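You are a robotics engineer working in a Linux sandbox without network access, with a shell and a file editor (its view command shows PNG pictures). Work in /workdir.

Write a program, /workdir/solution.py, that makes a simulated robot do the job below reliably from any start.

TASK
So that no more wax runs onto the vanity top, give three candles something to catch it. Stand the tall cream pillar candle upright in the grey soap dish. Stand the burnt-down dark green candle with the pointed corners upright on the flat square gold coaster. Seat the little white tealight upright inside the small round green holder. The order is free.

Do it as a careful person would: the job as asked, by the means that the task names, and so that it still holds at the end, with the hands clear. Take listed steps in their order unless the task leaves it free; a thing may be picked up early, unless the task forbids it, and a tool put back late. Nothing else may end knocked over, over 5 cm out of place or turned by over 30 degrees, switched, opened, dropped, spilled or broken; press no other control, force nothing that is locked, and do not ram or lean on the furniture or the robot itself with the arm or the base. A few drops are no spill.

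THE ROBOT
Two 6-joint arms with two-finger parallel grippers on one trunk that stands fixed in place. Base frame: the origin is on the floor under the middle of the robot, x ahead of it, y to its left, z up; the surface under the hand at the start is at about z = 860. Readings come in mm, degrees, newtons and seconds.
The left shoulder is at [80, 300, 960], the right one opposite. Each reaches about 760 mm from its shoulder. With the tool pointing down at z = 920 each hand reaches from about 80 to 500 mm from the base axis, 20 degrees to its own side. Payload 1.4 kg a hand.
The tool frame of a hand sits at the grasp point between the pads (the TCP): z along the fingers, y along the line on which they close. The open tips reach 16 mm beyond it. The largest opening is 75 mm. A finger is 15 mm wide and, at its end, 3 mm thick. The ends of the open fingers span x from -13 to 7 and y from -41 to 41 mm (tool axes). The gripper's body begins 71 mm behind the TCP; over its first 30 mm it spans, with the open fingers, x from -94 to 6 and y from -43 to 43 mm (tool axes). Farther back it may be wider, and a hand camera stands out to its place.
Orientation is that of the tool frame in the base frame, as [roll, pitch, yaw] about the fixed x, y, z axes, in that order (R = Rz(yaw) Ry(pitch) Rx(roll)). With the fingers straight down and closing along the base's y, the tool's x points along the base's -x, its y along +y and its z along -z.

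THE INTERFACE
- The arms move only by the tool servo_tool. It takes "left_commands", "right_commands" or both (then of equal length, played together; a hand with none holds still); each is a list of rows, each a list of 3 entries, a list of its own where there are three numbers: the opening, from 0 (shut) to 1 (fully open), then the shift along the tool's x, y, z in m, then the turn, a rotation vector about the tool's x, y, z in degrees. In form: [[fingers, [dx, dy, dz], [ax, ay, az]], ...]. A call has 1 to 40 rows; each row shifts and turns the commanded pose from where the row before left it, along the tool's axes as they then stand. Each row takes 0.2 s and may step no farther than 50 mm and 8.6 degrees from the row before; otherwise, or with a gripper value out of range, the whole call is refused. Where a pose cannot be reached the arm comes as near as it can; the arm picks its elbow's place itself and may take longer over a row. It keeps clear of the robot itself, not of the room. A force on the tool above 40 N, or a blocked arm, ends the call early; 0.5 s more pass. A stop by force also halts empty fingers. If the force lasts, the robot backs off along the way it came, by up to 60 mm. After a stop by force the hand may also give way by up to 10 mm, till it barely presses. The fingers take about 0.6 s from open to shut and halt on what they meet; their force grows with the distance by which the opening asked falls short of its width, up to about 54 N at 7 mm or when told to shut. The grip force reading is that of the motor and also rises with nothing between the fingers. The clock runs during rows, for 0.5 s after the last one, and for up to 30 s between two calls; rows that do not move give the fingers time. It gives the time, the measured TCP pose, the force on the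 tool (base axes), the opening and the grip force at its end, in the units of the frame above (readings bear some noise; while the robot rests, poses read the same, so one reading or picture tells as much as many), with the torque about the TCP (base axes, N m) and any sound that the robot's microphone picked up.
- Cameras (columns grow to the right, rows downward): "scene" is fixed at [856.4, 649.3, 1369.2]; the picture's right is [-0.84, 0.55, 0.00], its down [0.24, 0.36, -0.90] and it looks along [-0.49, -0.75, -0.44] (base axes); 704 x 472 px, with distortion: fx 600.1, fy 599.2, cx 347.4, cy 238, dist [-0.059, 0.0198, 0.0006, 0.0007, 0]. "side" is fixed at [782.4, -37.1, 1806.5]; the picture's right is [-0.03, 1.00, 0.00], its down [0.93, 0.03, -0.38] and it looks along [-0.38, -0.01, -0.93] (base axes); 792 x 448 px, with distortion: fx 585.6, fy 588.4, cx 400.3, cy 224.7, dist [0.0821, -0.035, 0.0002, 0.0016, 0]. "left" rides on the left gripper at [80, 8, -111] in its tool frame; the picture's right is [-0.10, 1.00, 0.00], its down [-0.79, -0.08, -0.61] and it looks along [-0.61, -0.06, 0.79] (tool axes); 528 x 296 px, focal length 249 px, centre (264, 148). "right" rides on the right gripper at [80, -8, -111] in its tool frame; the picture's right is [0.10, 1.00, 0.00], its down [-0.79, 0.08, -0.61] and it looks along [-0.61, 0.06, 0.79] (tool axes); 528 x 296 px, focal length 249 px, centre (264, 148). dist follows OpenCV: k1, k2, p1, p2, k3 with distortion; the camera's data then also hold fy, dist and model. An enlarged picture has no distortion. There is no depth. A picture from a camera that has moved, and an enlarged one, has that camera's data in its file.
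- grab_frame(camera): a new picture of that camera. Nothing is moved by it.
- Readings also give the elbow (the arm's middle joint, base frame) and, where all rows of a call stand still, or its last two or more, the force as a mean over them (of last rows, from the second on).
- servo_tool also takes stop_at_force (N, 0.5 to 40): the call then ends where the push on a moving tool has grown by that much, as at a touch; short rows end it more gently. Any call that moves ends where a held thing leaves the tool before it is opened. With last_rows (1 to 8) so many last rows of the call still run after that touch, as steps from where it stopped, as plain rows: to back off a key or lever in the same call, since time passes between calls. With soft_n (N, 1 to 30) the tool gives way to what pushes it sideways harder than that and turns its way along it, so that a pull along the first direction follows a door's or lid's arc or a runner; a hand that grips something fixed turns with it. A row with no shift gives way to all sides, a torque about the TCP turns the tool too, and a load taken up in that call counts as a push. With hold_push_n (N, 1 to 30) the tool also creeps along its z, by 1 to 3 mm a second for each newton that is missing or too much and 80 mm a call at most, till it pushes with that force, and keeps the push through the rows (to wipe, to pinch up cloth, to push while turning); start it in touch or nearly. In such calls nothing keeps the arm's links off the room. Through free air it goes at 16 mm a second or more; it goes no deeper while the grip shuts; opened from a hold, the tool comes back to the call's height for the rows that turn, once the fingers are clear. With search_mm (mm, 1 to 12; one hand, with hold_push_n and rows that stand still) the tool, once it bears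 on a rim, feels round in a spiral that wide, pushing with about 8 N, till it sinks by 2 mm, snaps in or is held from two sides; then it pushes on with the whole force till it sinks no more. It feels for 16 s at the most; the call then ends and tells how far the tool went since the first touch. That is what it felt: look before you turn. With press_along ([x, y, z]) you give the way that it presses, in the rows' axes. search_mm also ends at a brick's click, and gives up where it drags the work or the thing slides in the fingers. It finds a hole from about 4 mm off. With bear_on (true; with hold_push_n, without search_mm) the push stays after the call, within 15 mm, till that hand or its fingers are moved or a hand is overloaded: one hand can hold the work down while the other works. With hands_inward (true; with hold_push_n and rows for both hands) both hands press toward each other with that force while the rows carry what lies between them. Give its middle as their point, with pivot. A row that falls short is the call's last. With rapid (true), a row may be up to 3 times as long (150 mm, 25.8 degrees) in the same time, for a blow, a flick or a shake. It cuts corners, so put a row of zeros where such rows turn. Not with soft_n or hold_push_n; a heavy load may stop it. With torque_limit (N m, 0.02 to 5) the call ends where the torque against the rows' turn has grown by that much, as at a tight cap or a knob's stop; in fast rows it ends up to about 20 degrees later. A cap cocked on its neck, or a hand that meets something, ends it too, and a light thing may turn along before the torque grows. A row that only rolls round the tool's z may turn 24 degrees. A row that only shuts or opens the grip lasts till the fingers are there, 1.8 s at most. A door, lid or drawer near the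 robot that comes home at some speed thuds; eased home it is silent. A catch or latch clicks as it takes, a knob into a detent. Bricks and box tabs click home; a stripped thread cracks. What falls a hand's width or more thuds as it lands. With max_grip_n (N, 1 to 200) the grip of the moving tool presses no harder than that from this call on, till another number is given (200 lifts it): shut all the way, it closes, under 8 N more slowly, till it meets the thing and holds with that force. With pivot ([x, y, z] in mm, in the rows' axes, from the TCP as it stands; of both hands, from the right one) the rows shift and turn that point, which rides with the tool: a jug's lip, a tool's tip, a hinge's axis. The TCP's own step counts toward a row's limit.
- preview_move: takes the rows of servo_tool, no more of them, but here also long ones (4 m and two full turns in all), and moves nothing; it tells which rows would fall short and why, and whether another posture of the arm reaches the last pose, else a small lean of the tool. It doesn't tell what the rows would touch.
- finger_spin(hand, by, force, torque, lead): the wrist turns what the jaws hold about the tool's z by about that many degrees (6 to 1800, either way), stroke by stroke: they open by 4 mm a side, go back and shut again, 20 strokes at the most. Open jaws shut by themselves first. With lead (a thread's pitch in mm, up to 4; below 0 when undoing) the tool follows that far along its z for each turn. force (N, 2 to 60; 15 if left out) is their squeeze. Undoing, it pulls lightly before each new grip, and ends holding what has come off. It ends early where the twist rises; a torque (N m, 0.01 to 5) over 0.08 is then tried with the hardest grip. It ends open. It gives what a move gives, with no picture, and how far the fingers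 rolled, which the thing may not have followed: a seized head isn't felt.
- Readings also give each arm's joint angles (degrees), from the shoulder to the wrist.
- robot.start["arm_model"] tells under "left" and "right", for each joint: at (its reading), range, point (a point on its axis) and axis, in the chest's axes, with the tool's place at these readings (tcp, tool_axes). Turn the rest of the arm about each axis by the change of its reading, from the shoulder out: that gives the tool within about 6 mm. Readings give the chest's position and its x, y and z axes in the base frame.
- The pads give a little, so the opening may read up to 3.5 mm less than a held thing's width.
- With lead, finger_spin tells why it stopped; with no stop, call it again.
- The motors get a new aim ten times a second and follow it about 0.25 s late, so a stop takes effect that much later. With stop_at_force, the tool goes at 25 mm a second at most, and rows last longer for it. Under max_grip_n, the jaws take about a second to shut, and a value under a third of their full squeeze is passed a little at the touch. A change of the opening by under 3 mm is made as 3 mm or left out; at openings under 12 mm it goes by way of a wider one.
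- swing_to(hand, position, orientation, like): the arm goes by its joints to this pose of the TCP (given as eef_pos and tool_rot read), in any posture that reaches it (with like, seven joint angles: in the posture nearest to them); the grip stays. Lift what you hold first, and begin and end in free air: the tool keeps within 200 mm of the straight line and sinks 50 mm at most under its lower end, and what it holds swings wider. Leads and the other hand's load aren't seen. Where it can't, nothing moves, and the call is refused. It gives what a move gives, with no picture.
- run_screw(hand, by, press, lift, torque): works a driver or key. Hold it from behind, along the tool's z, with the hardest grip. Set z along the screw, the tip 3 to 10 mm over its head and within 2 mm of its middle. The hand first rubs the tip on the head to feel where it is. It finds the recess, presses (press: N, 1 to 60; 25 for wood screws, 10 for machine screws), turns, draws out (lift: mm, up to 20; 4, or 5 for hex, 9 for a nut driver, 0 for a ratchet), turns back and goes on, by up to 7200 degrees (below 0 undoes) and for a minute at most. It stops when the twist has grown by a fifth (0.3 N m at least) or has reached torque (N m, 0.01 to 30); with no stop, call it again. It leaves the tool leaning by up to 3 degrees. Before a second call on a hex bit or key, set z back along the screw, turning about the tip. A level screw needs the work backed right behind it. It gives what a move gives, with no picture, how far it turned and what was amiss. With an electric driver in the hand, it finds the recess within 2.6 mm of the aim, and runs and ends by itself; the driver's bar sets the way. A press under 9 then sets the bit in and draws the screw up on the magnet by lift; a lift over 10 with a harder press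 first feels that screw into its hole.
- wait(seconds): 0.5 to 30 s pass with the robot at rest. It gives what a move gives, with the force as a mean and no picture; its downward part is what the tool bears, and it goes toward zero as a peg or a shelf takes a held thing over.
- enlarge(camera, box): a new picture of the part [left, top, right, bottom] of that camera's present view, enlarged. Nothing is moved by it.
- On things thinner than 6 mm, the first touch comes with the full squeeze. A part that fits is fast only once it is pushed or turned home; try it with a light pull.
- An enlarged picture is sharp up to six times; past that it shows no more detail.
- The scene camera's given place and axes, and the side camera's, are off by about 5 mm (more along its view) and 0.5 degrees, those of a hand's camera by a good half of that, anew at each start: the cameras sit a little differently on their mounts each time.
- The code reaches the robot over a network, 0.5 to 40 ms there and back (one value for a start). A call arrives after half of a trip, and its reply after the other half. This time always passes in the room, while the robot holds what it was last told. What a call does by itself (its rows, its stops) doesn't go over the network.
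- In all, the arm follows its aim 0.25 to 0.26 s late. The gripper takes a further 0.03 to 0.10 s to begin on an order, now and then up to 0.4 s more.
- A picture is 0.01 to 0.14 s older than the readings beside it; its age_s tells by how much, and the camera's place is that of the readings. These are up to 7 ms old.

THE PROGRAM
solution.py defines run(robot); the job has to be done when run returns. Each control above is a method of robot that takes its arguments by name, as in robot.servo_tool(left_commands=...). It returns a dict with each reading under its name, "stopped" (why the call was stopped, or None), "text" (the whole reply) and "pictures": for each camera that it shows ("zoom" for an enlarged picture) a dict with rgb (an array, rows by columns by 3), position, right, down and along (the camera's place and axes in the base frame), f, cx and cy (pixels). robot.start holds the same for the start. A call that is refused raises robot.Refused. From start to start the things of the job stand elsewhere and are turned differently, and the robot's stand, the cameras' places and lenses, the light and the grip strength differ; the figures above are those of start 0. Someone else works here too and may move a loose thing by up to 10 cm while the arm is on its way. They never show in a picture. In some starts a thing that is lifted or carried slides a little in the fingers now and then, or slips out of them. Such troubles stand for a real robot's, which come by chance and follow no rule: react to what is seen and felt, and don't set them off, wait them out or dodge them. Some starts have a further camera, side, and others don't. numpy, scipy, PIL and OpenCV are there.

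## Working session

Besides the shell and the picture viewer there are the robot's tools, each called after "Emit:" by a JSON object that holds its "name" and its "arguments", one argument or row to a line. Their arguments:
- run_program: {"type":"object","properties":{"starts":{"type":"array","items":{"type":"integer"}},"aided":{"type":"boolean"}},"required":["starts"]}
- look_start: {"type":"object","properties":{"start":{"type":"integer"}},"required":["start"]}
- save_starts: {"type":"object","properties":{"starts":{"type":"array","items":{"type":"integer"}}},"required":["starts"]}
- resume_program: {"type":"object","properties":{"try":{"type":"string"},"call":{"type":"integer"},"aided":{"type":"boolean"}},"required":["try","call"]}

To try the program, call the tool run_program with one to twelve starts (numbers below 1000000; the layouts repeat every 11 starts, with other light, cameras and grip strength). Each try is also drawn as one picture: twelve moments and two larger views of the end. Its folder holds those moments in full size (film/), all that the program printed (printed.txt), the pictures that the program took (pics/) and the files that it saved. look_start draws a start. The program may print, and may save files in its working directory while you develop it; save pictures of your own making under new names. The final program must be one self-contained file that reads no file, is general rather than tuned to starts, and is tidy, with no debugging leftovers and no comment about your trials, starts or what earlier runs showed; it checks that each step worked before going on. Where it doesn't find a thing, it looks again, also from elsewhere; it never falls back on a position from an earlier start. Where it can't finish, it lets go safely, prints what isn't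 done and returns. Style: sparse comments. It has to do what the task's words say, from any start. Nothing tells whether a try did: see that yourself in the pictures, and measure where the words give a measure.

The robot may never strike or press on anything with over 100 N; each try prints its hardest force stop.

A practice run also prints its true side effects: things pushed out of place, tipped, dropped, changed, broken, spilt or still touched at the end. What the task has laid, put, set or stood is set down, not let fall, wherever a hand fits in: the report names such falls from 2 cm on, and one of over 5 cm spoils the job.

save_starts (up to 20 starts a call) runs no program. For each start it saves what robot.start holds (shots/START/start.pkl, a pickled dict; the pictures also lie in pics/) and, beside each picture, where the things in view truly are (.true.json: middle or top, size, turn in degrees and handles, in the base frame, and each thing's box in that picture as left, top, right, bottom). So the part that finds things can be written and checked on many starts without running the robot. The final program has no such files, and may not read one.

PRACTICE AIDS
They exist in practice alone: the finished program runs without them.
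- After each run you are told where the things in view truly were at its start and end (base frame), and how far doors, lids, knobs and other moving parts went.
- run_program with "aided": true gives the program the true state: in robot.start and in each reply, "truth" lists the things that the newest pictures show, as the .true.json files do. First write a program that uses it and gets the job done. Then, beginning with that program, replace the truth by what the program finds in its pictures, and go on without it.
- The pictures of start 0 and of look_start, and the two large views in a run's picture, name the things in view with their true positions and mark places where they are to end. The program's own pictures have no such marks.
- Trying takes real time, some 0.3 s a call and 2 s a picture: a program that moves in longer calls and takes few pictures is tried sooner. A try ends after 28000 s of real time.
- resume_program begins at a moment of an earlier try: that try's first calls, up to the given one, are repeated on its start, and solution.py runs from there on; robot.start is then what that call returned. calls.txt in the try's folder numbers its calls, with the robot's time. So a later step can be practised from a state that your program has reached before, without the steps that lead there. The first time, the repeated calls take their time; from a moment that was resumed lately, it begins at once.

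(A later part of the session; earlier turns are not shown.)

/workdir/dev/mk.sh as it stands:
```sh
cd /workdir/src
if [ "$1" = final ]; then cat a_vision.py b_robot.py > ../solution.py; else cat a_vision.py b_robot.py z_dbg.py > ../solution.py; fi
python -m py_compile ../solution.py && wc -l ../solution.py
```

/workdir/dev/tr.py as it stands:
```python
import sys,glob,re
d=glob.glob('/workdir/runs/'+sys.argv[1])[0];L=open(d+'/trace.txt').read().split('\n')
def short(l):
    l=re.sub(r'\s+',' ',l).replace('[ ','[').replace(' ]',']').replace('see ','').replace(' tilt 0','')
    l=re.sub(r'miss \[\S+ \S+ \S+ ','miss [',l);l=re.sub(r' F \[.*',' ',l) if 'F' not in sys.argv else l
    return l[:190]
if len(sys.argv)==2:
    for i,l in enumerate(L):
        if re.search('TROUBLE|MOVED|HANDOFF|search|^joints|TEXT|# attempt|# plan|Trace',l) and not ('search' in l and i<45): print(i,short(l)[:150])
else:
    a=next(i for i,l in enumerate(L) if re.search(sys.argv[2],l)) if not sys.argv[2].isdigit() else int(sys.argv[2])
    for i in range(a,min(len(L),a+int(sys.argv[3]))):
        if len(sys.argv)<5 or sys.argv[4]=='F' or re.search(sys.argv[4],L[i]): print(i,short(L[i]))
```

Emit:
{"name": "run_program", "arguments": {
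  "starts": [0,1,2,3,4,5,7,8],
  "aided": true
}}

```text
start 0: the program ran to its end; ended at 84 s after 81 calls; force stops 0; side effects: tealight tipped; picture: runs/032_start0/film.png
truly, at the start (base frame, mm): pillar candle middle [652.0, 69.0, 919.0], turned 171.0 degrees; soap dish middle [525.0, 165.0, 872.0], turned 53.0 degrees; burnt-down candle middle [650.0, -132.0, 892.0], turned -90.0 degrees; candle coaster middle [590.0, -270.0, 861.0], turned -90.0 degrees; tealight middle [470.0, -287.0, 868.0], turned 102.0 degrees; tealight holder top [552.0, -81.0, 868.0], turned 137.0 degrees; lighter safety slide middle [490.0, -534.0, 882.0], slid to 0.0 (shut 0.0, open 10.0); tealight holder middle [552.0, -81.0, 873.0], turned 137.0 degrees; candle lighter middle [490.0, -604.0, 870.0], turned -90.0 degrees; face cloth middle [518.0, 548.0, 863.0], its own corners [[425.0, 645.0, 863.0], [419.0, 461.0, 864.0], [605.0, 454.0, 863.0], [610.0, 638.0, 863.0]], 100% lying open; plastic scraper middle [570.0, -535.0, 867.0], turned -90.0 degrees; lighter button middle [490.0, -584.0, 884.0], slid to -0.0 (shut 0.0, open 5.0); small dish middle [705.0, -395.0, 875.0], turned -90.0 degrees; corner cabinet drawer middle [700.0, -555.0, 737.0], slid to 0.0 (shut 0.0, open 615.0); candle snuffer middle [763.0, 90.0, 877.0], turned 88.0 degrees; top vanity drawer middle [701.0, -20.0, 742.0], slid to 0.0 (shut 0.0, open 615.0)
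truly, at the end (base frame, mm): pillar candle middle [652.0, 69.0, 919.0], turned 171.0 degrees; soap dish middle [525.0, 165.0, 872.0], turned 53.0 degrees; burnt-down candle middle [650.0, -132.0, 892.0], turned -90.0 degrees; candle coaster middle [590.0, -270.0, 861.0], turned -90.0 degrees; tealight middle [554.0, -80.0, 887.0], turned 127.0 degrees; tealight holder top [552.0, -81.0, 868.0], turned 137.0 degrees; lighter safety slide middle [490.0, -534.0, 882.0], slid to 0.0 (shut 0.0, open 10.0); candle lighter middle [490.0, -604.0, 870.0], turned -90.0 degrees; lighter button middle [490.0, -584.0, 884.0], slid to -0.0 (shut 0.0, open 5.0); face cloth middle [518.0, 548.0, 863.0], its own corners [[425.0, 645.0, 863.0], [419.0, 461.0, 864.0], [605.0, 454.0, 863.0], [610.0, 638.0, 863.0]], 100% lying open; plastic scraper middle [570.0, -535.0, 867.0], turned -90.0 degrees; tealight holder middle [552.0, -81.0, 873.0], turned 137.0 degrees
truly, parts that move: lighter safety slide slides from 0 (shut) to 10 (open) mm: 0 at the start, 0 to 0 on the way, 0 at the end; lighter button slides from 0 (shut) to 5 (open) mm: -0 at the start, -0 to -0 on the way, -0 at the end; corner cabinet drawer slides from 0 (shut) to 615 (open) mm: 0 at the start, 0 to 0 on the way, 0 at the end; top vanity drawer slides from 0 (shut) to 615 (open) mm: 0 at the start, 0 to 0 on the way, 0 at the end; soap pump slides from 0 (shut) to 9 (open) mm: -0 at the start, -0 to -0 on the way, -0 at the end; second vanity drawer slides from 0 (shut) to 615 (open) mm: 0 at the start, 0 to 0 on the way, 0 at the end
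DROP 0 6 10
Hitch: forced drop
Hitch: no hand has room and reach for the tealight
Hitch: no hand has room and reach for the tealight
Hitch: no hand has room and reach for the tealight
Hitch: no hand has room and reach for the tealight
Hitch: no hand has room and reach for the tealight
NOT done: the tealight onto the holder
calls 81 pics 44 clock 82.0 cpu 24

start 1: the program ran to its end; ended at 135 s after 129 calls; force stops 0; side effects: tealight tipped; picture: runs/032_start1/film.png
truly, at the start (base frame, mm): pillar candle middle [586.0, 113.0, 919.0], turned -100.0 degrees; soap dish middle [543.0, 306.0, 872.0], turned 87.0 degrees; burnt-down candle middle [600.0, -32.0, 892.0], turned -90.0 degrees; candle coaster middle [540.0, -170.0, 861.0], turned -90.0 degrees; tealight middle [500.0, -69.0, 868.0], turned 107.0 degrees; tealight holder top [493.0, 98.0, 868.0], turned -11.0 degrees; lighter safety slide middle [440.0, -434.0, 882.0], slid to 0.0 (shut 0.0, open 10.0); candle lighter middle [440.0, -504.0, 870.0], turned -90.0 degrees; plastic scraper middle [520.0, -435.0, 867.0], turned -90.0 degrees; lighter button middle [440.0, -484.0, 884.0], slid to -0.0 (shut 0.0, open 5.0); tealight holder middle [493.0, 98.0, 873.0], turned -11.0 degrees; small dish middle [655.0, -295.0, 875.0], turned -90.0 degrees; corner cabinet drawer middle [650.0, -455.0, 737.0], slid to 0.0 (shut 0.0, open 615.0); candle snuffer middle [713.0, 190.0, 877.0], turned 88.0 degrees; face cloth middle [468.0, 648.0, 863.0], its own corners [[375.0, 745.0, 863.0], [369.0, 561.0, 864.0], [555.0, 554.0, 863.0], [560.0, 738.0, 863.0]], 100% lying open; top vanity drawer middle [651.0, 80.0, 742.0], slid to 0.0 (shut 0.0, open 615.0)
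truly, at the end (base frame, mm): pillar candle middle [586.0, 113.0, 919.0], turned -100.0 degrees; soap dish middle [543.0, 306.0, 872.0], turned 87.0 degrees; burnt-down candle middle [600.0, -32.0, 892.0], turned -90.0 degrees; candle coaster middle [540.0, -170.0, 861.0], turned -90.0 degrees; tealight middle [492.0, 100.0, 887.0], turned 151.0 degrees; tealight holder top [493.0, 98.0, 868.0], turned -10.0 degrees; lighter safety slide middle [440.0, -434.0, 882.0], slid to 0.0 (shut 0.0, open 10.0); candle lighter middle [440.0, -504.0, 870.0], turned -90.0 degrees; lighter button middle [440.0, -484.0, 884.0], slid to -0.0 (shut 0.0, open 5.0); plastic scraper middle [520.0, -435.0, 867.0], turned -90.0 degrees; tealight holder middle [493.0, 98.0, 873.0], turned -10.0 degrees; small dish middle [655.0, -295.0, 875.0], turned -90.0 degrees; face cloth middle [468.0, 648.0, 863.0], its own corners [[375.0, 745.0, 863.0], [369.0, 561.0, 864.0], [555.0, 554.0, 863.0], [560.0, 738.0, 863.0]], 100% lying open; vanity light switch middle [150.0, -735.0, 1175.0], turned to 25.0 degrees (shut -25.0, open 25.0)
truly, parts that move: lighter safety slide slides from 0 (shut) to 10 (open) mm: 0 at the start, 0 to 0 on the way, 0 at the end; lighter button slides from 0 (shut) to 5 (open) mm: -0 at the start, -0 to -0 on the way, -0 at the end; corner cabinet drawer slides from 0 (shut) to 615 (open) mm: 0 at the start, 0 to 0 on the way, 0 at the end; top vanity drawer slides from 0 (shut) to 615 (open) mm: 0 at the start, 0 to 0 on the way, 0 at the end; cool shot button slides from 0 (shut) to 4 (open) mm: -0 at the start, -0 to -0 on the way, -0 at the end; vanity light switch turns from -25 (shut) to 25 (open) degrees: 25 at the start, 25 to 25 on the way, 25 at the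 end; second vanity drawer slides from 0 (shut) to 615 (open) mm: 0 at the start, 0 to 0 on the way, 0 at the end
Hitch: the left hand doesn't see the tealight where it was
DROP 1 9 100
Hitch: forced drop
Hitch: no hand has room and reach for the tealight
Hitch: no hand has room and reach for the tealight
Hitch: no hand has room and reach for the tealight
Hitch: no hand has room and reach for the tealight
NOT done: the tealight onto the holder
calls 129 pics 78 clock 131.6 cpu 48

start 2: the program ran to its end; ended at 118 s after 114 calls; force stops 0; side effects: tealight tipped; picture: runs/032_start2/film.png
truly, at the start (base frame, mm): pillar candle middle [617.0, 147.0, 919.0], turned 16.0 degrees; soap dish middle [480.0, 365.0, 872.0], turned 75.0 degrees; burnt-down candle middle [600.0, 18.0, 892.0], turned -90.0 degrees; candle coaster middle [540.0, -120.0, 861.0], turned -90.0 degrees; tealight middle [476.0, -37.0, 868.0], turned 27.0 degrees; tealight holder top [462.0, 138.0, 868.0], turned 155.0 degrees; lighter safety slide middle [440.0, -384.0, 882.0], slid to 0.0 (shut 0.0, open 10.0); candle lighter middle [440.0, -454.0, 870.0], turned -90.0 degrees; lighter button middle [440.0, -434.0, 884.0], slid to -0.0 (shut 0.0, open 5.0); plastic scraper middle [520.0, -385.0, 867.0], turned -90.0 degrees; tealight holder middle [462.0, 138.0, 873.0], turned 155.0 degrees; small dish middle [655.0, -245.0, 875.0], turned -90.0 degrees; corner cabinet drawer middle [650.0, -405.0, 737.0], slid to 0.0 (shut 0.0, open 615.0); candle snuffer middle [713.0, 240.0, 877.0], turned 88.0 degrees; hair dryer middle [716.0, -489.0, 883.0], turned -90.0 degrees; top vanity drawer middle [651.0, 130.0, 742.0], slid to 0.0 (shut 0.0, open 615.0)
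truly, at the end (base frame, mm): pillar candle middle [617.0, 147.0, 919.0], turned 16.0 degrees; soap dish middle [480.0, 365.0, 872.0], turned 75.0 degrees; burnt-down candle middle [600.0, 18.0, 892.0], turned -90.0 degrees; candle coaster middle [540.0, -120.0, 861.0], turned -90.0 degrees; tealight middle [459.0, 138.0, 888.0], turned 62.0 degrees; tealight holder top [462.0, 138.0, 868.0], turned 155.0 degrees; lighter safety slide middle [440.0, -384.0, 882.0], slid to 0.0 (shut 0.0, open 10.0); lighter button middle [440.0, -434.0, 884.0], slid to -0.0 (shut 0.0, open 5.0); candle lighter middle [440.0, -454.0, 870.0], turned -90.0 degrees; plastic scraper middle [520.0, -385.0, 867.0], turned -90.0 degrees; tealight holder middle [462.0, 138.0, 873.0], turned 155.0 degrees; small dish middle [655.0, -245.0, 875.0], turned -90.0 degrees; hair dryer middle [716.0, -489.0, 883.0], turned -90.0 degrees
truly, parts that move: lighter safety slide slides from 0 (shut) to 10 (open) mm: 0 at the start, 0 to 0 on the way, 0 at the end; lighter button slides from 0 (shut) to 5 (open) mm: -0 at the start, -0 to -0 on the way, -0 at the end; corner cabinet drawer slides from 0 (shut) to 615 (open) mm: 0 at the start, 0 to 0 on the way, 0 at the end; top vanity drawer slides from 0 (shut) to 615 (open) mm: 0 at the start, 0 to 0 on the way, 0 at the end; cool shot button slides from 0 (shut) to 4 (open) mm: -0 at the start, -0 to -0 on the way, -0 at the end; hair dryer switch slides from 0 (shut) to 28 (open) mm: 0 at the start, 0 to 0 on the way, 0 at the end; second vanity drawer slides from 0 (shut) to 615 (open) mm: 0 at the start, 0 to 0 on the way, 0 at the end
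Hitch: the left hand doesn't see the tealight where it was
DROP 2 12 200
Hitch: forced drop
Hitch: no hand has room and reach for the tealight
Hitch: no hand has room and reach for the tealight
Hitch: no hand has room and reach for the tealight
Hitch: no hand has room and reach for the tealight
NOT done: the tealight onto the holder
calls 114 pics 65 clock 112.0 cpu 38

start 3: the program ran to its end; ended at 163 s after 159 calls; force stops 0; side effects: none; picture: runs/032_start3/film.png
truly, at the start (base frame, mm): pillar candle middle [617.0, 230.0, 919.0], turned 68.0 degrees; soap dish middle [412.0, 340.0, 872.0], turned 60.0 degrees; burnt-down candle middle [600.0, 18.0, 892.0], turned -90.0 degrees; candle coaster middle [540.0, -120.0, 861.0], turned -90.0 degrees; tealight middle [433.0, 9.0, 868.0], turned -47.0 degrees; tealight holder top [410.0, 114.0, 868.0], turned -121.0 degrees; lighter safety slide middle [440.0, -384.0, 882.0], slid to 0.0 (shut 0.0, open 10.0); candle lighter middle [440.0, -454.0, 870.0], turned -90.0 degrees; lighter button middle [440.0, -434.0, 884.0], slid to -0.0 (shut 0.0, open 5.0); plastic scraper middle [520.0, -385.0, 867.0], turned -90.0 degrees; tealight holder middle [410.0, 114.0, 873.0], turned -121.0 degrees; small dish middle [655.0, -245.0, 875.0], turned -90.0 degrees; corner cabinet drawer middle [650.0, -405.0, 737.0], slid to 0.0 (shut 0.0, open 615.0); hair dryer middle [716.0, -489.0, 883.0], turned -90.0 degrees; cool shot button middle [701.0, -508.0, 887.0], slid to -0.0 (shut 0.0, open 4.0); hair dryer switch middle [712.0, -529.0, 907.0], slid to 0.0 (shut 0.0, open 28.0)
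truly, at the end (base frame, mm): pillar candle middle [617.0, 230.0, 919.0], turned 68.0 degrees; soap dish middle [412.0, 340.0, 872.0], turned 60.0 degrees; burnt-down candle middle [600.0, 18.0, 892.0], turned -90.0 degrees; candle coaster middle [540.0, -120.0, 861.0], turned -90.0 degrees; tealight middle [410.0, 112.0, 876.0], turned 6.0 degrees; tealight holder top [410.0, 114.0, 868.0], turned -121.0 degrees; lighter safety slide middle [440.0, -384.0, 882.0], slid to 0.0 (shut 0.0, open 10.0); lighter button middle [440.0, -434.0, 884.0], slid to -0.0 (shut 0.0, open 5.0); candle lighter middle [440.0, -454.0, 870.0], turned -90.0 degrees; plastic scraper middle [520.0, -385.0, 867.0], turned -90.0 degrees; tealight holder middle [410.0, 114.0, 873.0], turned -121.0 degrees; small dish middle [655.0, -245.0, 875.0], turned -90.0 degrees; hair dryer middle [716.0, -489.0, 883.0], turned -90.0 degrees
truly, parts that move: lighter safety slide slides from 0 (shut) to 10 (open) mm: 0 at the start, 0 to 0 on the way, 0 at the end; lighter button slides from 0 (shut) to 5 (open) mm: -0 at the start, -0 to -0 on the way, -0 at the end; corner cabinet drawer slides from 0 (shut) to 615 (open) mm: 0 at the start, 0 to 0 on the way, 0 at the end; cool shot button slides from 0 (shut) to 4 (open) mm: -0 at the start, -0 to -0 on the way, -0 at the end; hair dryer switch slides from 0 (shut) to 28 (open) mm: 0 at the start, 0 to 0 on the way, 0 at the end; top vanity drawer slides from 0 (shut) to 615 (open) mm: 0 at the start, 0 to 0 on the way, 0 at the end; second vanity drawer slides from 0 (shut) to 615 (open) mm: 0 at the start, 0 to 0 on the way, 0 at the end
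DROP 3 18 290
Hitch: forced drop
Done: the tealight onto the holder
calls 159 pics 95 clock 159.4 cpu 54

start 4: the program ran to its end; ended at 74 s after 76 calls; force stops 0; side effects: none; picture: runs/032_start4/film.png
truly, at the start (base frame, mm): pillar candle middle [683.0, 252.0, 919.0], turned 4.0 degrees; soap dish middle [555.0, 312.0, 872.0], turned -101.0 degrees; burnt-down candle middle [650.0, -32.0, 892.0], turned -90.0 degrees; candle coaster middle [590.0, -170.0, 861.0], turned -90.0 degrees; tealight middle [498.0, -106.0, 868.0], turned -24.0 degrees; tealight holder top [512.0, 16.0, 868.0], turned 90.0 degrees; lighter safety slide middle [490.0, -434.0, 882.0], slid to 0.0 (shut 0.0, open 10.0); candle lighter middle [490.0, -504.0, 870.0], turned -90.0 degrees; lighter button middle [490.0, -484.0, 884.0], slid to -0.0 (shut 0.0, open 5.0); plastic scraper middle [570.0, -435.0, 867.0], turned -90.0 degrees; tealight holder middle [512.0, 16.0, 873.0], turned 90.0 degrees; small dish middle [705.0, -295.0, 875.0], turned -90.0 degrees; face cloth middle [518.0, 648.0, 863.0], its own corners [[425.0, 745.0, 863.0], [419.0, 561.0, 864.0], [605.0, 554.0, 863.0], [610.0, 738.0, 863.0]], 100% lying open; corner cabinet drawer middle [700.0, -455.0, 737.0], slid to 0.0 (shut 0.0, open 615.0); candle snuffer middle [763.0, 190.0, 877.0], turned 88.0 degrees; top vanity drawer middle [701.0, 80.0, 742.0], slid to 0.0 (shut 0.0, open 615.0)
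truly, at the end (base frame, mm): pillar candle middle [683.0, 252.0, 919.0], turned 4.0 degrees; soap dish middle [555.0, 312.0, 872.0], turned -101.0 degrees; burnt-down candle middle [650.0, -32.0, 892.0], turned -90.0 degrees; candle coaster middle [590.0, -170.0, 861.0], turned -90.0 degrees; tealight middle [525.0, 29.0, 895.0], turned -14.0 degrees; tealight holder top [512.0, 16.0, 868.0], turned 90.0 degrees; candle lighter middle [490.0, -504.0, 870.0], turned -90.0 degrees; lighter button middle [490.0, -484.0, 884.0], slid to -0.0 (shut 0.0, open 5.0); plastic scraper middle [570.0, -435.0, 867.0], turned -90.0 degrees; vanity light switch middle [200.0, -735.0, 1175.0], turned to 25.0 degrees (shut -25.0, open 25.0); tealight holder middle [512.0, 16.0, 873.0], turned 90.0 degrees; face cloth middle [518.0, 648.0, 863.0], its own corners [[425.0, 745.0, 863.0], [419.0, 561.0, 864.0], [605.0, 554.0, 863.0], [610.0, 738.0, 863.0]], 100% lying open
truly, parts that move: lighter safety slide slides from 0 (shut) to 10 (open) mm: 0 at the start, 0 to 0 on the way, 0 at the end; lighter button slides from 0 (shut) to 5 (open) mm: -0 at the start, -0 to -0 on the way, -0 at the end; corner cabinet drawer slides from 0 (shut) to 615 (open) mm: 0 at the start, 0 to 0 on the way, 0 at the end; top vanity drawer slides from 0 (shut) to 615 (open) mm: 0 at the start, 0 to 0 on the way, 0 at the end; cool shot button slides from 0 (shut) to 4 (open) mm: -0 at the start, -0 to -0 on the way, -0 at the end; vanity light switch turns from -25 (shut) to 25 (open) degrees: 25 at the start, 25 to 25 on the way, 25 at the end; soap pump slides from 0 (shut) to 9 (open) mm: -0 at the start, -0 to -0 on the way, -0 at the end; second vanity drawer slides from 0 (shut) to 615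 (open) mm: 0 at the start, 0 to 0 on the way, 0 at the end
DROP 4 20 45
Hitch: forced drop
Hitch: no hand has room and reach for the tealight
Hitch: no hand has room and reach for the tealight
Hitch: no hand has room and reach for the tealight
Hitch: no hand has room and reach for the tealight
Hitch: no hand has room and reach for the tealight
NOT done: the tealight onto the holder
calls 76 pics 41 clock 72.5 cpu 22

start 5: the program ran to its end; ended at 79 s after 79 calls; force stops 0; side effects: tealight tipped; tealight on the floor; tealight was dropped, not set down; picture: runs/032_start5/film.png
truly, at the start (base frame, mm): pillar candle middle [625.0, 158.0, 919.0], turned -75.0 degrees; soap dish middle [434.0, 319.0, 872.0], turned -9.0 degrees; burnt-down candle middle [600.0, -32.0, 892.0], turned -90.0 degrees; candle coaster middle [540.0, -170.0, 861.0], turned -90.0 degrees; tealight middle [457.0, 69.0, 868.0], turned -150.0 degrees; tealight holder top [378.0, 89.0, 868.0], turned -174.0 degrees; lighter safety slide middle [440.0, -434.0, 882.0], slid to 0.0 (shut 0.0, open 10.0); candle lighter middle [440.0, -504.0, 870.0], turned -90.0 degrees; plastic scraper middle [520.0, -435.0, 867.0], turned -90.0 degrees; lighter button middle [440.0, -484.0, 884.0], slid to -0.0 (shut 0.0, open 5.0); tealight holder middle [378.0, 89.0, 873.0], turned -174.0 degrees; small dish middle [655.0, -295.0, 875.0], turned -90.0 degrees; corner cabinet drawer middle [650.0, -455.0, 737.0], slid to 0.0 (shut 0.0, open 615.0); hair dryer middle [716.0, -539.0, 883.0], turned -90.0 degrees; face cloth middle [468.0, 648.0, 863.0], its own corners [[375.0, 745.0, 863.0], [369.0, 561.0, 864.0], [555.0, 554.0, 863.0], [560.0, 738.0, 863.0]], 100%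 lying open; bath oil bottle middle [789.0, -291.0, 919.0], turned -125.0 degrees
truly, at the end (base frame, mm): pillar candle middle [625.0, 158.0, 919.0], turned -75.0 degrees; soap dish middle [434.0, 319.0, 872.0], turned -9.0 degrees; burnt-down candle middle [600.0, -32.0, 892.0], turned -90.0 degrees; candle coaster middle [540.0, -170.0, 861.0], turned -90.0 degrees; tealight middle [295.0, 106.0, 19.0], turned 178.0 degrees; tealight holder top [378.0, 89.0, 868.0], turned -174.0 degrees; candle lighter middle [440.0, -504.0, 870.0], turned -90.0 degrees; lighter button middle [440.0, -484.0, 884.0], slid to -0.0 (shut 0.0, open 5.0); tealight holder middle [378.0, 89.0, 873.0], turned -174.0 degrees; plastic scraper middle [520.0, -435.0, 867.0], turned -90.0 degrees; face cloth middle [468.0, 648.0, 863.0], its own corners [[375.0, 745.0, 863.0], [369.0, 561.0, 864.0], [555.0, 554.0, 863.0], [560.0, 738.0, 863.0]], 100% lying open; small dish middle [655.0, -295.0, 875.0], turned -90.0 degrees
truly, parts that move: lighter safety slide slides from 0 (shut) to 10 (open) mm: 0 at the start, 0 to 0 on the way, 0 at the end; lighter button slides from 0 (shut) to 5 (open) mm: -0 at the start, -0 to -0 on the way, -0 at the end; corner cabinet drawer slides from 0 (shut) to 615 (open) mm: 0 at the start, 0 to 0 on the way, 0 at the end; cool shot button slides from 0 (shut) to 4 (open) mm: -0 at the start, -0 to -0 on the way, -0 at the end; top vanity drawer slides from 0 (shut) to 615 (open) mm: 0 at the start, 0 to 0 on the way, 0 at the end; second vanity drawer slides from 0 (shut) to 615 (open) mm: 0 at the start, 0 to 0 on the way, 0 at the end
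DROP 5 24 135
Hitch: forced drop
Hitch: no hand has room and reach for the tealight
Hitch: no hand has room and reach for the tealight
Hitch: no hand has room and reach for the tealight
Hitch: no hand has room and reach for the tealight
Hitch: no hand has room and reach for the tealight
NOT done: the tealight onto the holder
calls 79 pics 47 clock 74.8 cpu 32

start 7: the program ran to its end; ended at 229 s after 200 calls; force stops 0; side effects: tealight tipped; picture: runs/032_start7/film.png
truly, at the start (base frame, mm): pillar candle middle [652.0, 143.0, 919.0], turned 12.0 degrees; soap dish middle [457.0, 234.0, 872.0], turned 97.0 degrees; burnt-down candle middle [650.0, -82.0, 892.0], turned -90.0 degrees; candle coaster middle [590.0, -220.0, 861.0], turned -90.0 degrees; tealight middle [500.0, -175.0, 868.0], turned 36.0 degrees; tealight holder top [481.0, 77.0, 868.0], turned 166.0 degrees; lighter safety slide middle [490.0, -484.0, 882.0], slid to 0.0 (shut 0.0, open 10.0); candle lighter middle [490.0, -554.0, 870.0], turned -90.0 degrees; plastic scraper middle [570.0, -485.0, 867.0], turned -90.0 degrees; lighter button middle [490.0, -534.0, 884.0], slid to -0.0 (shut 0.0, open 5.0); tealight holder middle [481.0, 77.0, 873.0], turned 166.0 degrees; small dish middle [705.0, -345.0, 875.0], turned -90.0 degrees; face cloth middle [518.0, 598.0, 863.0], its own corners [[425.0, 695.0, 863.0], [419.0, 511.0, 864.0], [605.0, 504.0, 863.0], [610.0, 688.0, 863.0]], 100% lying open; corner cabinet drawer middle [700.0, -505.0, 737.0], slid to 0.0 (shut 0.0, open 615.0); hair dryer middle [766.0, -589.0, 883.0], turned -90.0 degrees; bath oil bottle middle [839.0, -341.0, 919.0], turned -125.0 degrees
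truly, at the end (base frame, mm): pillar candle middle [652.0, 143.0, 919.0], turned 12.0 degrees; soap dish middle [457.0, 234.0, 872.0], turned 97.0 degrees; burnt-down candle middle [650.0, -82.0, 892.0], turned -90.0 degrees; candle coaster middle [590.0, -220.0, 861.0], turned -90.0 degrees; tealight middle [534.0, 15.0, 868.0], turned -12.0 degrees; tealight holder top [481.0, 77.0, 868.0], turned 166.0 degrees; lighter safety slide middle [490.0, -484.0, 882.0], slid to 0.0 (shut 0.0, open 10.0); candle lighter middle [490.0, -554.0, 870.0], turned -90.0 degrees; lighter button middle [490.0, -534.0, 884.0], slid to -0.0 (shut 0.0, open 5.0); plastic scraper middle [570.0, -485.0, 867.0], turned -90.0 degrees; tealight holder middle [481.0, 77.0, 873.0], turned 166.0 degrees; face cloth middle [518.0, 598.0, 863.0], its own corners [[425.0, 695.0, 863.0], [419.0, 511.0, 864.0], [605.0, 504.0, 863.0], [610.0, 688.0, 863.0]], 100% lying open
truly, parts that move: lighter safety slide slides from 0 (shut) to 10 (open) mm: 0 at the start, 0 to 0 on the way, 0 at the end; lighter button slides from 0 (shut) to 5 (open) mm: -0 at the start, -0 to -0 on the way, -0 at the end; corner cabinet drawer slides from 0 (shut) to 615 (open) mm: 0 at the start, 0 to 0 on the way, 0 at the end; top vanity drawer slides from 0 (shut) to 615 (open) mm: 0 at the start, 0 to 0 on the way, 0 at the end; soap pump slides from 0 (shut) to 9 (open) mm: -0 at the start, -0 to -0 on the way, -0 at the end; second vanity drawer slides from 0 (shut) to 615 (open) mm: 0 at the start, 0 to 0 on the way, 0 at the end
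DROP 7 32 315
Hitch: forced drop
Hitch: the left hand doesn't see the tealight where it was
Hitch: the left hand doesn't see the tealight where it was
Hitch: the left hand doesn't see the tealight where it was
Hitch: the left hand doesn't see the tealight where it was
Hitch: the right hand doesn't see the tealight where it was
NOT done: the tealight onto the holder
calls 200 pics 118 clock 226.1 cpu 74

start 8: the program ran to its end; ended at 244 s after 211 calls; force stops 0; side effects: tealight tipped; picture: runs/032_start8/film.png
truly, at the start (base frame, mm): pillar candle middle [552.0, 197.0, 919.0], turned -169.0 degrees; soap dish middle [473.0, 333.0, 872.0], turned -21.0 degrees; burnt-down candle middle [550.0, 18.0, 892.0], turned -90.0 degrees; candle coaster middle [490.0, -120.0, 861.0], turned -90.0 degrees; tealight middle [326.0, 106.0, 868.0], turned -107.0 degrees; tealight holder top [392.0, -17.0, 868.0], turned -96.0 degrees; candle lighter middle [390.0, -454.0, 870.0], turned -90.0 degrees; lighter button middle [390.0, -434.0, 884.0], slid to -0.0 (shut 0.0, open 5.0); plastic scraper middle [470.0, -385.0, 867.0], turned -90.0 degrees; tealight holder middle [392.0, -17.0, 873.0], turned -96.0 degrees; small dish middle [605.0, -245.0, 875.0], turned -90.0 degrees; corner cabinet drawer middle [600.0, -405.0, 737.0], slid to 0.0 (shut 0.0, open 615.0); candle snuffer middle [663.0, 240.0, 877.0], turned 88.0 degrees; hair dryer middle [666.0, -489.0, 883.0], turned -90.0 degrees; top vanity drawer middle [601.0, 130.0, 742.0], slid to 0.0 (shut 0.0, open 615.0); cool shot button middle [651.0, -508.0, 887.0], slid to -0.0 (shut 0.0, open 4.0)
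truly, at the end (base frame, mm): pillar candle middle [552.0, 197.0, 919.0], turned -169.0 degrees; soap dish middle [473.0, 333.0, 872.0], turned -21.0 degrees; burnt-down candle middle [550.0, 18.0, 892.0], turned -90.0 degrees; candle coaster middle [490.0, -120.0, 861.0], turned -90.0 degrees; tealight middle [394.0, 65.0, 868.0], turned 116.0 degrees; tealight holder top [392.0, -17.0, 868.0], turned -96.0 degrees; lighter safety slide middle [390.0, -384.0, 882.0], slid to 0.0 (shut 0.0, open 10.0); lighter button middle [390.0, -434.0, 884.0], slid to -0.0 (shut 0.0, open 5.0); candle lighter middle [390.0, -454.0, 870.0], turned -90.0 degrees; plastic scraper middle [470.0, -385.0, 867.0], turned -90.0 degrees; small dish middle [605.0, -245.0, 875.0], turned -90.0 degrees; tealight holder middle [392.0, -17.0, 873.0], turned -96.0 degrees; hair dryer middle [666.0, -489.0, 883.0], turned -90.0 degrees; candle snuffer middle [663.0, 240.0, 877.0], turned 88.0 degrees; cool shot button middle [651.0, -508.0, 887.0], slid to -0.0 (shut 0.0, open 4.0); face cloth middle [418.0, 698.0, 863.0], its own corners [[325.0, 795.0, 863.0], [319.0, 611.0, 864.0], [505.0, 604.0, 863.0], [510.0, 788.0, 863.0]], 100% lying open
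truly, parts that move: lighter button slides from 0 (shut) to 5 (open) mm: -0 at the start, -0 to -0 on the way, -0 at the end; corner cabinet drawer slides from 0 (shut) to 615 (open) mm: 0 at the start, 0 to 0 on the way, 0 at the end; top vanity drawer slides from 0 (shut) to 615 (open) mm: 0 at the start, 0 to 0 on the way, 0 at the end; cool shot button slides from 0 (shut) to 4 (open) mm: -0 at the start, -0 to -0 on the way, -0 at the end; vanity light switch turns from -25 (shut) to 25 (open) degrees: 25 at the start, 25 to 25 on the way, 25 at the end; lighter safety slide slides from 0 (shut) to 10 (open) mm: 0 at the start, 0 to 0 on the way, 0 at the end; second vanity drawer slides from 0 (shut) to 615 (open) mm: 0 at the start, 0 to 0 on the way, 0 at the end; soap pump slides from 0 (shut) to 9 (open) mm: -0 at the start, -0 to -0 on the way, -0 at the end
Hitch: the left hand doesn't see the tealight where it was
DROP 8 35 80
Hitch: forced drop
Hitch: the right hand doesn't see the tealight where it was
Hitch: the left hand doesn't see the tealight where it was
Hitch: the left hand doesn't see the tealight where it was
Hitch: the right hand doesn't see the tealight where it was
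NOT done: the tealight onto the holder
calls 211 pics 128 clock 240.7 cpu 92
```

```bash
cd /workdir; cp final_v6.py solution.py; cd dev; for s in 5 0 1 2 4; do echo == $s; python tr.py 032_start$s DROP 60 'teal|done' | cut -c1-135 | head -8; done
```

```text
== 5
106 # let_go left tealight
107 # withdraw left tealight
114  t62 c71 tealig left q0.28 c1.00 k0.6 FAIL [362.4 102.8 860.] yaw-7 lean0.0 d0.0 err [67.4 -3.2 849.5] tilt 90 
120  t65 c74 tealig scene q0.08 c0.66 k0.3 FAIL [362.4 102.8 860.] yaw-7 lean0.0 d0.0 err [67.4 -3.2 849.5] tilt 90 
122  t67 c75 tealig side q0.29 c1.00 k0.4 FAIL [362.4 102.8 860.] yaw-7 lean0.0 d0.0 err [67.4 -3.2 849.5] tilt 90 
123  t68 c76 tealig left q0.56 c0.84 k0.4 ok [371.1 100. 861.2] yaw-6 lean14.1 d9.3 err [77.2 -7.7 850.5] tilt 90 H [0.5 0.5 0.8 2.4 -4
134  t78 c78 tealig side q0.33 c1.00 k0.4 FAIL [374. 97.1 861.9] yaw-6 lean13.5 d0.0 err [80. -10.5 851.2] tilt 90 
138  t82 c79 tealig left q0.64 c0.81 k0.4 ok [373.9 97.3 862.7] yaw-6 lean13.4 d0.8 err [80. -10.4 851.9] tilt 90 H [0.6 0.1 0.7 1.3 -4
== 0
115 # let_go right tealight
116 # withdraw right tealight
123  t67 c75 tealig right q0.81 c1.00 k0.9 ok HANDOFF [552. -82.2 869.4] yaw24 lean20.7 d8.0 err [-4.6 -3.6 -9.6] tilt 46 H [1.6 3.9 0.
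128  t69 c78 tealig scene q0.37 c1.00 k0.6 FAIL [552.5 -81.6 870.6] yaw24 lean21.5 d0.0 err [-4.2 -3.1 -8.5] tilt 46 
130  t71 c79 tealig side q0.77 c0.96 k1.0 ok [554.3 -78.2 869.4] yaw30 lean42.4 d4.1 err [-4.3 -1.7 -11.3] tilt 46 
135  t75 c80 tealig scene q0.92 c0.47 k0.6 ok MOVED [544.3 -98.9 869.5] yaw60 lean42.3 d23.0 err [-12. -24.1 -11.2] tilt 46 
141  t81 c81 tealig side q0.91 c1.00 k0.9 ok MOVED [554.5 -77.8 869.5] yaw32 lean41.3 d23.4 err [-4.1 -1. -11.1] tilt 46 
145 # done? tealight False [3.5 4. 1.3] lean 41.3
== 1
211 # let_go left tealight
212 # withdraw left tealight
219  t129 c122 tealig left q0.51 c1.00 k0.7 FAIL [492.7 110.1 860.] yaw29 lean0.0 d0.0 err [0.7 10.1 -18.5] tilt 47 
224  t131 c125 tealig scene q0.53 c0.56 k0.8 FAIL [492.7 110.1 860.] yaw29 lean0.0 d0.0 err [0.7 10.1 -18.5] tilt 47 
227  t134 c126 tealig side q0.98 c1.00 k0.9 ok [493. 93.6 860.] yaw26 lean29.8 d16.4 err [1.1 -2.2 -19.6] tilt 47 
232  t138 c127 tealig scene q0.65 c0.29 k0.7 FAIL [493. 93.6 860.] yaw26 lean29.8 d0.0 err [1.1 -2.1 -19.6] tilt 47 
237  t143 c128 tealig side q0.95 c1.00 k0.9 ok [493. 93.6 860.3] yaw25 lean30.2 d0.2 err [1.2 -2.1 -19.4] tilt 47 
242 # done? tealight False [-2.3 -9.4 -7.9] lean 30.2
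== 2
171 # let_go left tealight
172 # withdraw left tealight
178  t102 c103 tealig left q0.41 c0.41 k0.6 FAIL [450. 134. 860.] yaw86 lean0.0 d0.0 err [-9. -4. -19.5] tilt 52 
185  t106 c107 tealig side q0.33 c0.81 k0.7 FAIL [450. 134. 860.] yaw86 lean0.0 d0.0 err [-9. -4. -19.5] tilt 52 
186  t107 c108 tealig left q0.41 c1.00 k0.5 FAIL [450. 134. 860.] yaw86 lean0.0 d0.0 err [-9. -4. -19.5] tilt 52 
196  t116 c110 tealig side q0.74 c0.79 k0.8 ok [456.4 134.9 860.5] yaw86 lean2.1 d6.5 err [-2.4 -2.9 -19.1] tilt 52 
200 # done? tealight False [-3.3 -2.9 -7.7] lean 2.1
201 # attempt tealight
== 4
109 # let_go right tealight
110 # withdraw right tealight
119  t65 c70 tealig right q1.00 c1.00 k1.0 ok HANDOFF [524.6 28. 863.3] yaw12 lean0.7 d3.3 err [-0.3 -0.9 -23.2] H [-1.1 3.3 0.9 23.6 -
123  t66 c73 tealig scene q0.84 c0.80 k1.0 ok [515.3 7.6 874.6] yaw12 lean1.8 d25.1 err [-9.6 -21.1 -11.9] 
125  t68 c74 tealig side q1.00 c1.00 k1.0 ok MOVED [523.7 27.9 875.2] yaw34 lean1.8 d21.9 err [-1.3 -0.8 -11.3] 
130  t72 c75 tealig scene q0.74 c1.00 k1.0 ok MOVED [517. 9.7 875.4] yaw70 lean1.7 d19.5 err [-8.1 -19.2 -11.1] 
136  t78 c76 tealig side q1.00 c1.00 k1.0 ok MOVED [524. 28. 875.5] yaw28 lean1.7 d19.7 err [-1. -0.7 -11.] 
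140 # done? tealight False [11.1 9.9 7.3] lean 1.7
```

```bash
cd /workdir; bash dev/mk.sh final; cp solution.py final_v7.py; rm -rf src_v7; cp -r src src_v7; diff final_v6.py solution.py; awk 'length>120' solution.py | wc -l; grep -n -i "debug\|truth\|open(\|pickle\|trial\|forced" solution.py; grep -n "print(" solution.py
```

```text
1272 ../solution.py
240a241,248
>     def has_wick(self, pose):
>         """Whether a thin dark mark shows in the middle of the face of a tealight at this pose."""
>         steps = np.arange(-9, 9.5, 0.5)
>         face = self.pixels(apply(pose, box(steps, steps, (15,))))
>         grey = sample(self.rgb, face).mean(1).reshape(len(steps), -1)
>         wax = cv2.morphologyEx(grey, cv2.MORPH_CLOSE, np.ones((9, 9), np.uint8))
>         return (grey < 0.92 * wax)[6:-6, 6:-6].any()
> 
590a599,602
>         # Upside down, a tealight looks the same but for its wick.
>         if name == "tealight" and match.scale > 2 and match.cover > 0.9:
>             if not view.has_wick(self.belief.seen_from(view.camera, match.names, match.step)):
>                 return False
0
1234:            print(f"Hitch: {trouble}")
1272:        print(("Done" if worker.is_done(job) else "NOT done") + f": the {job.candle} onto the {job.catcher}")
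```

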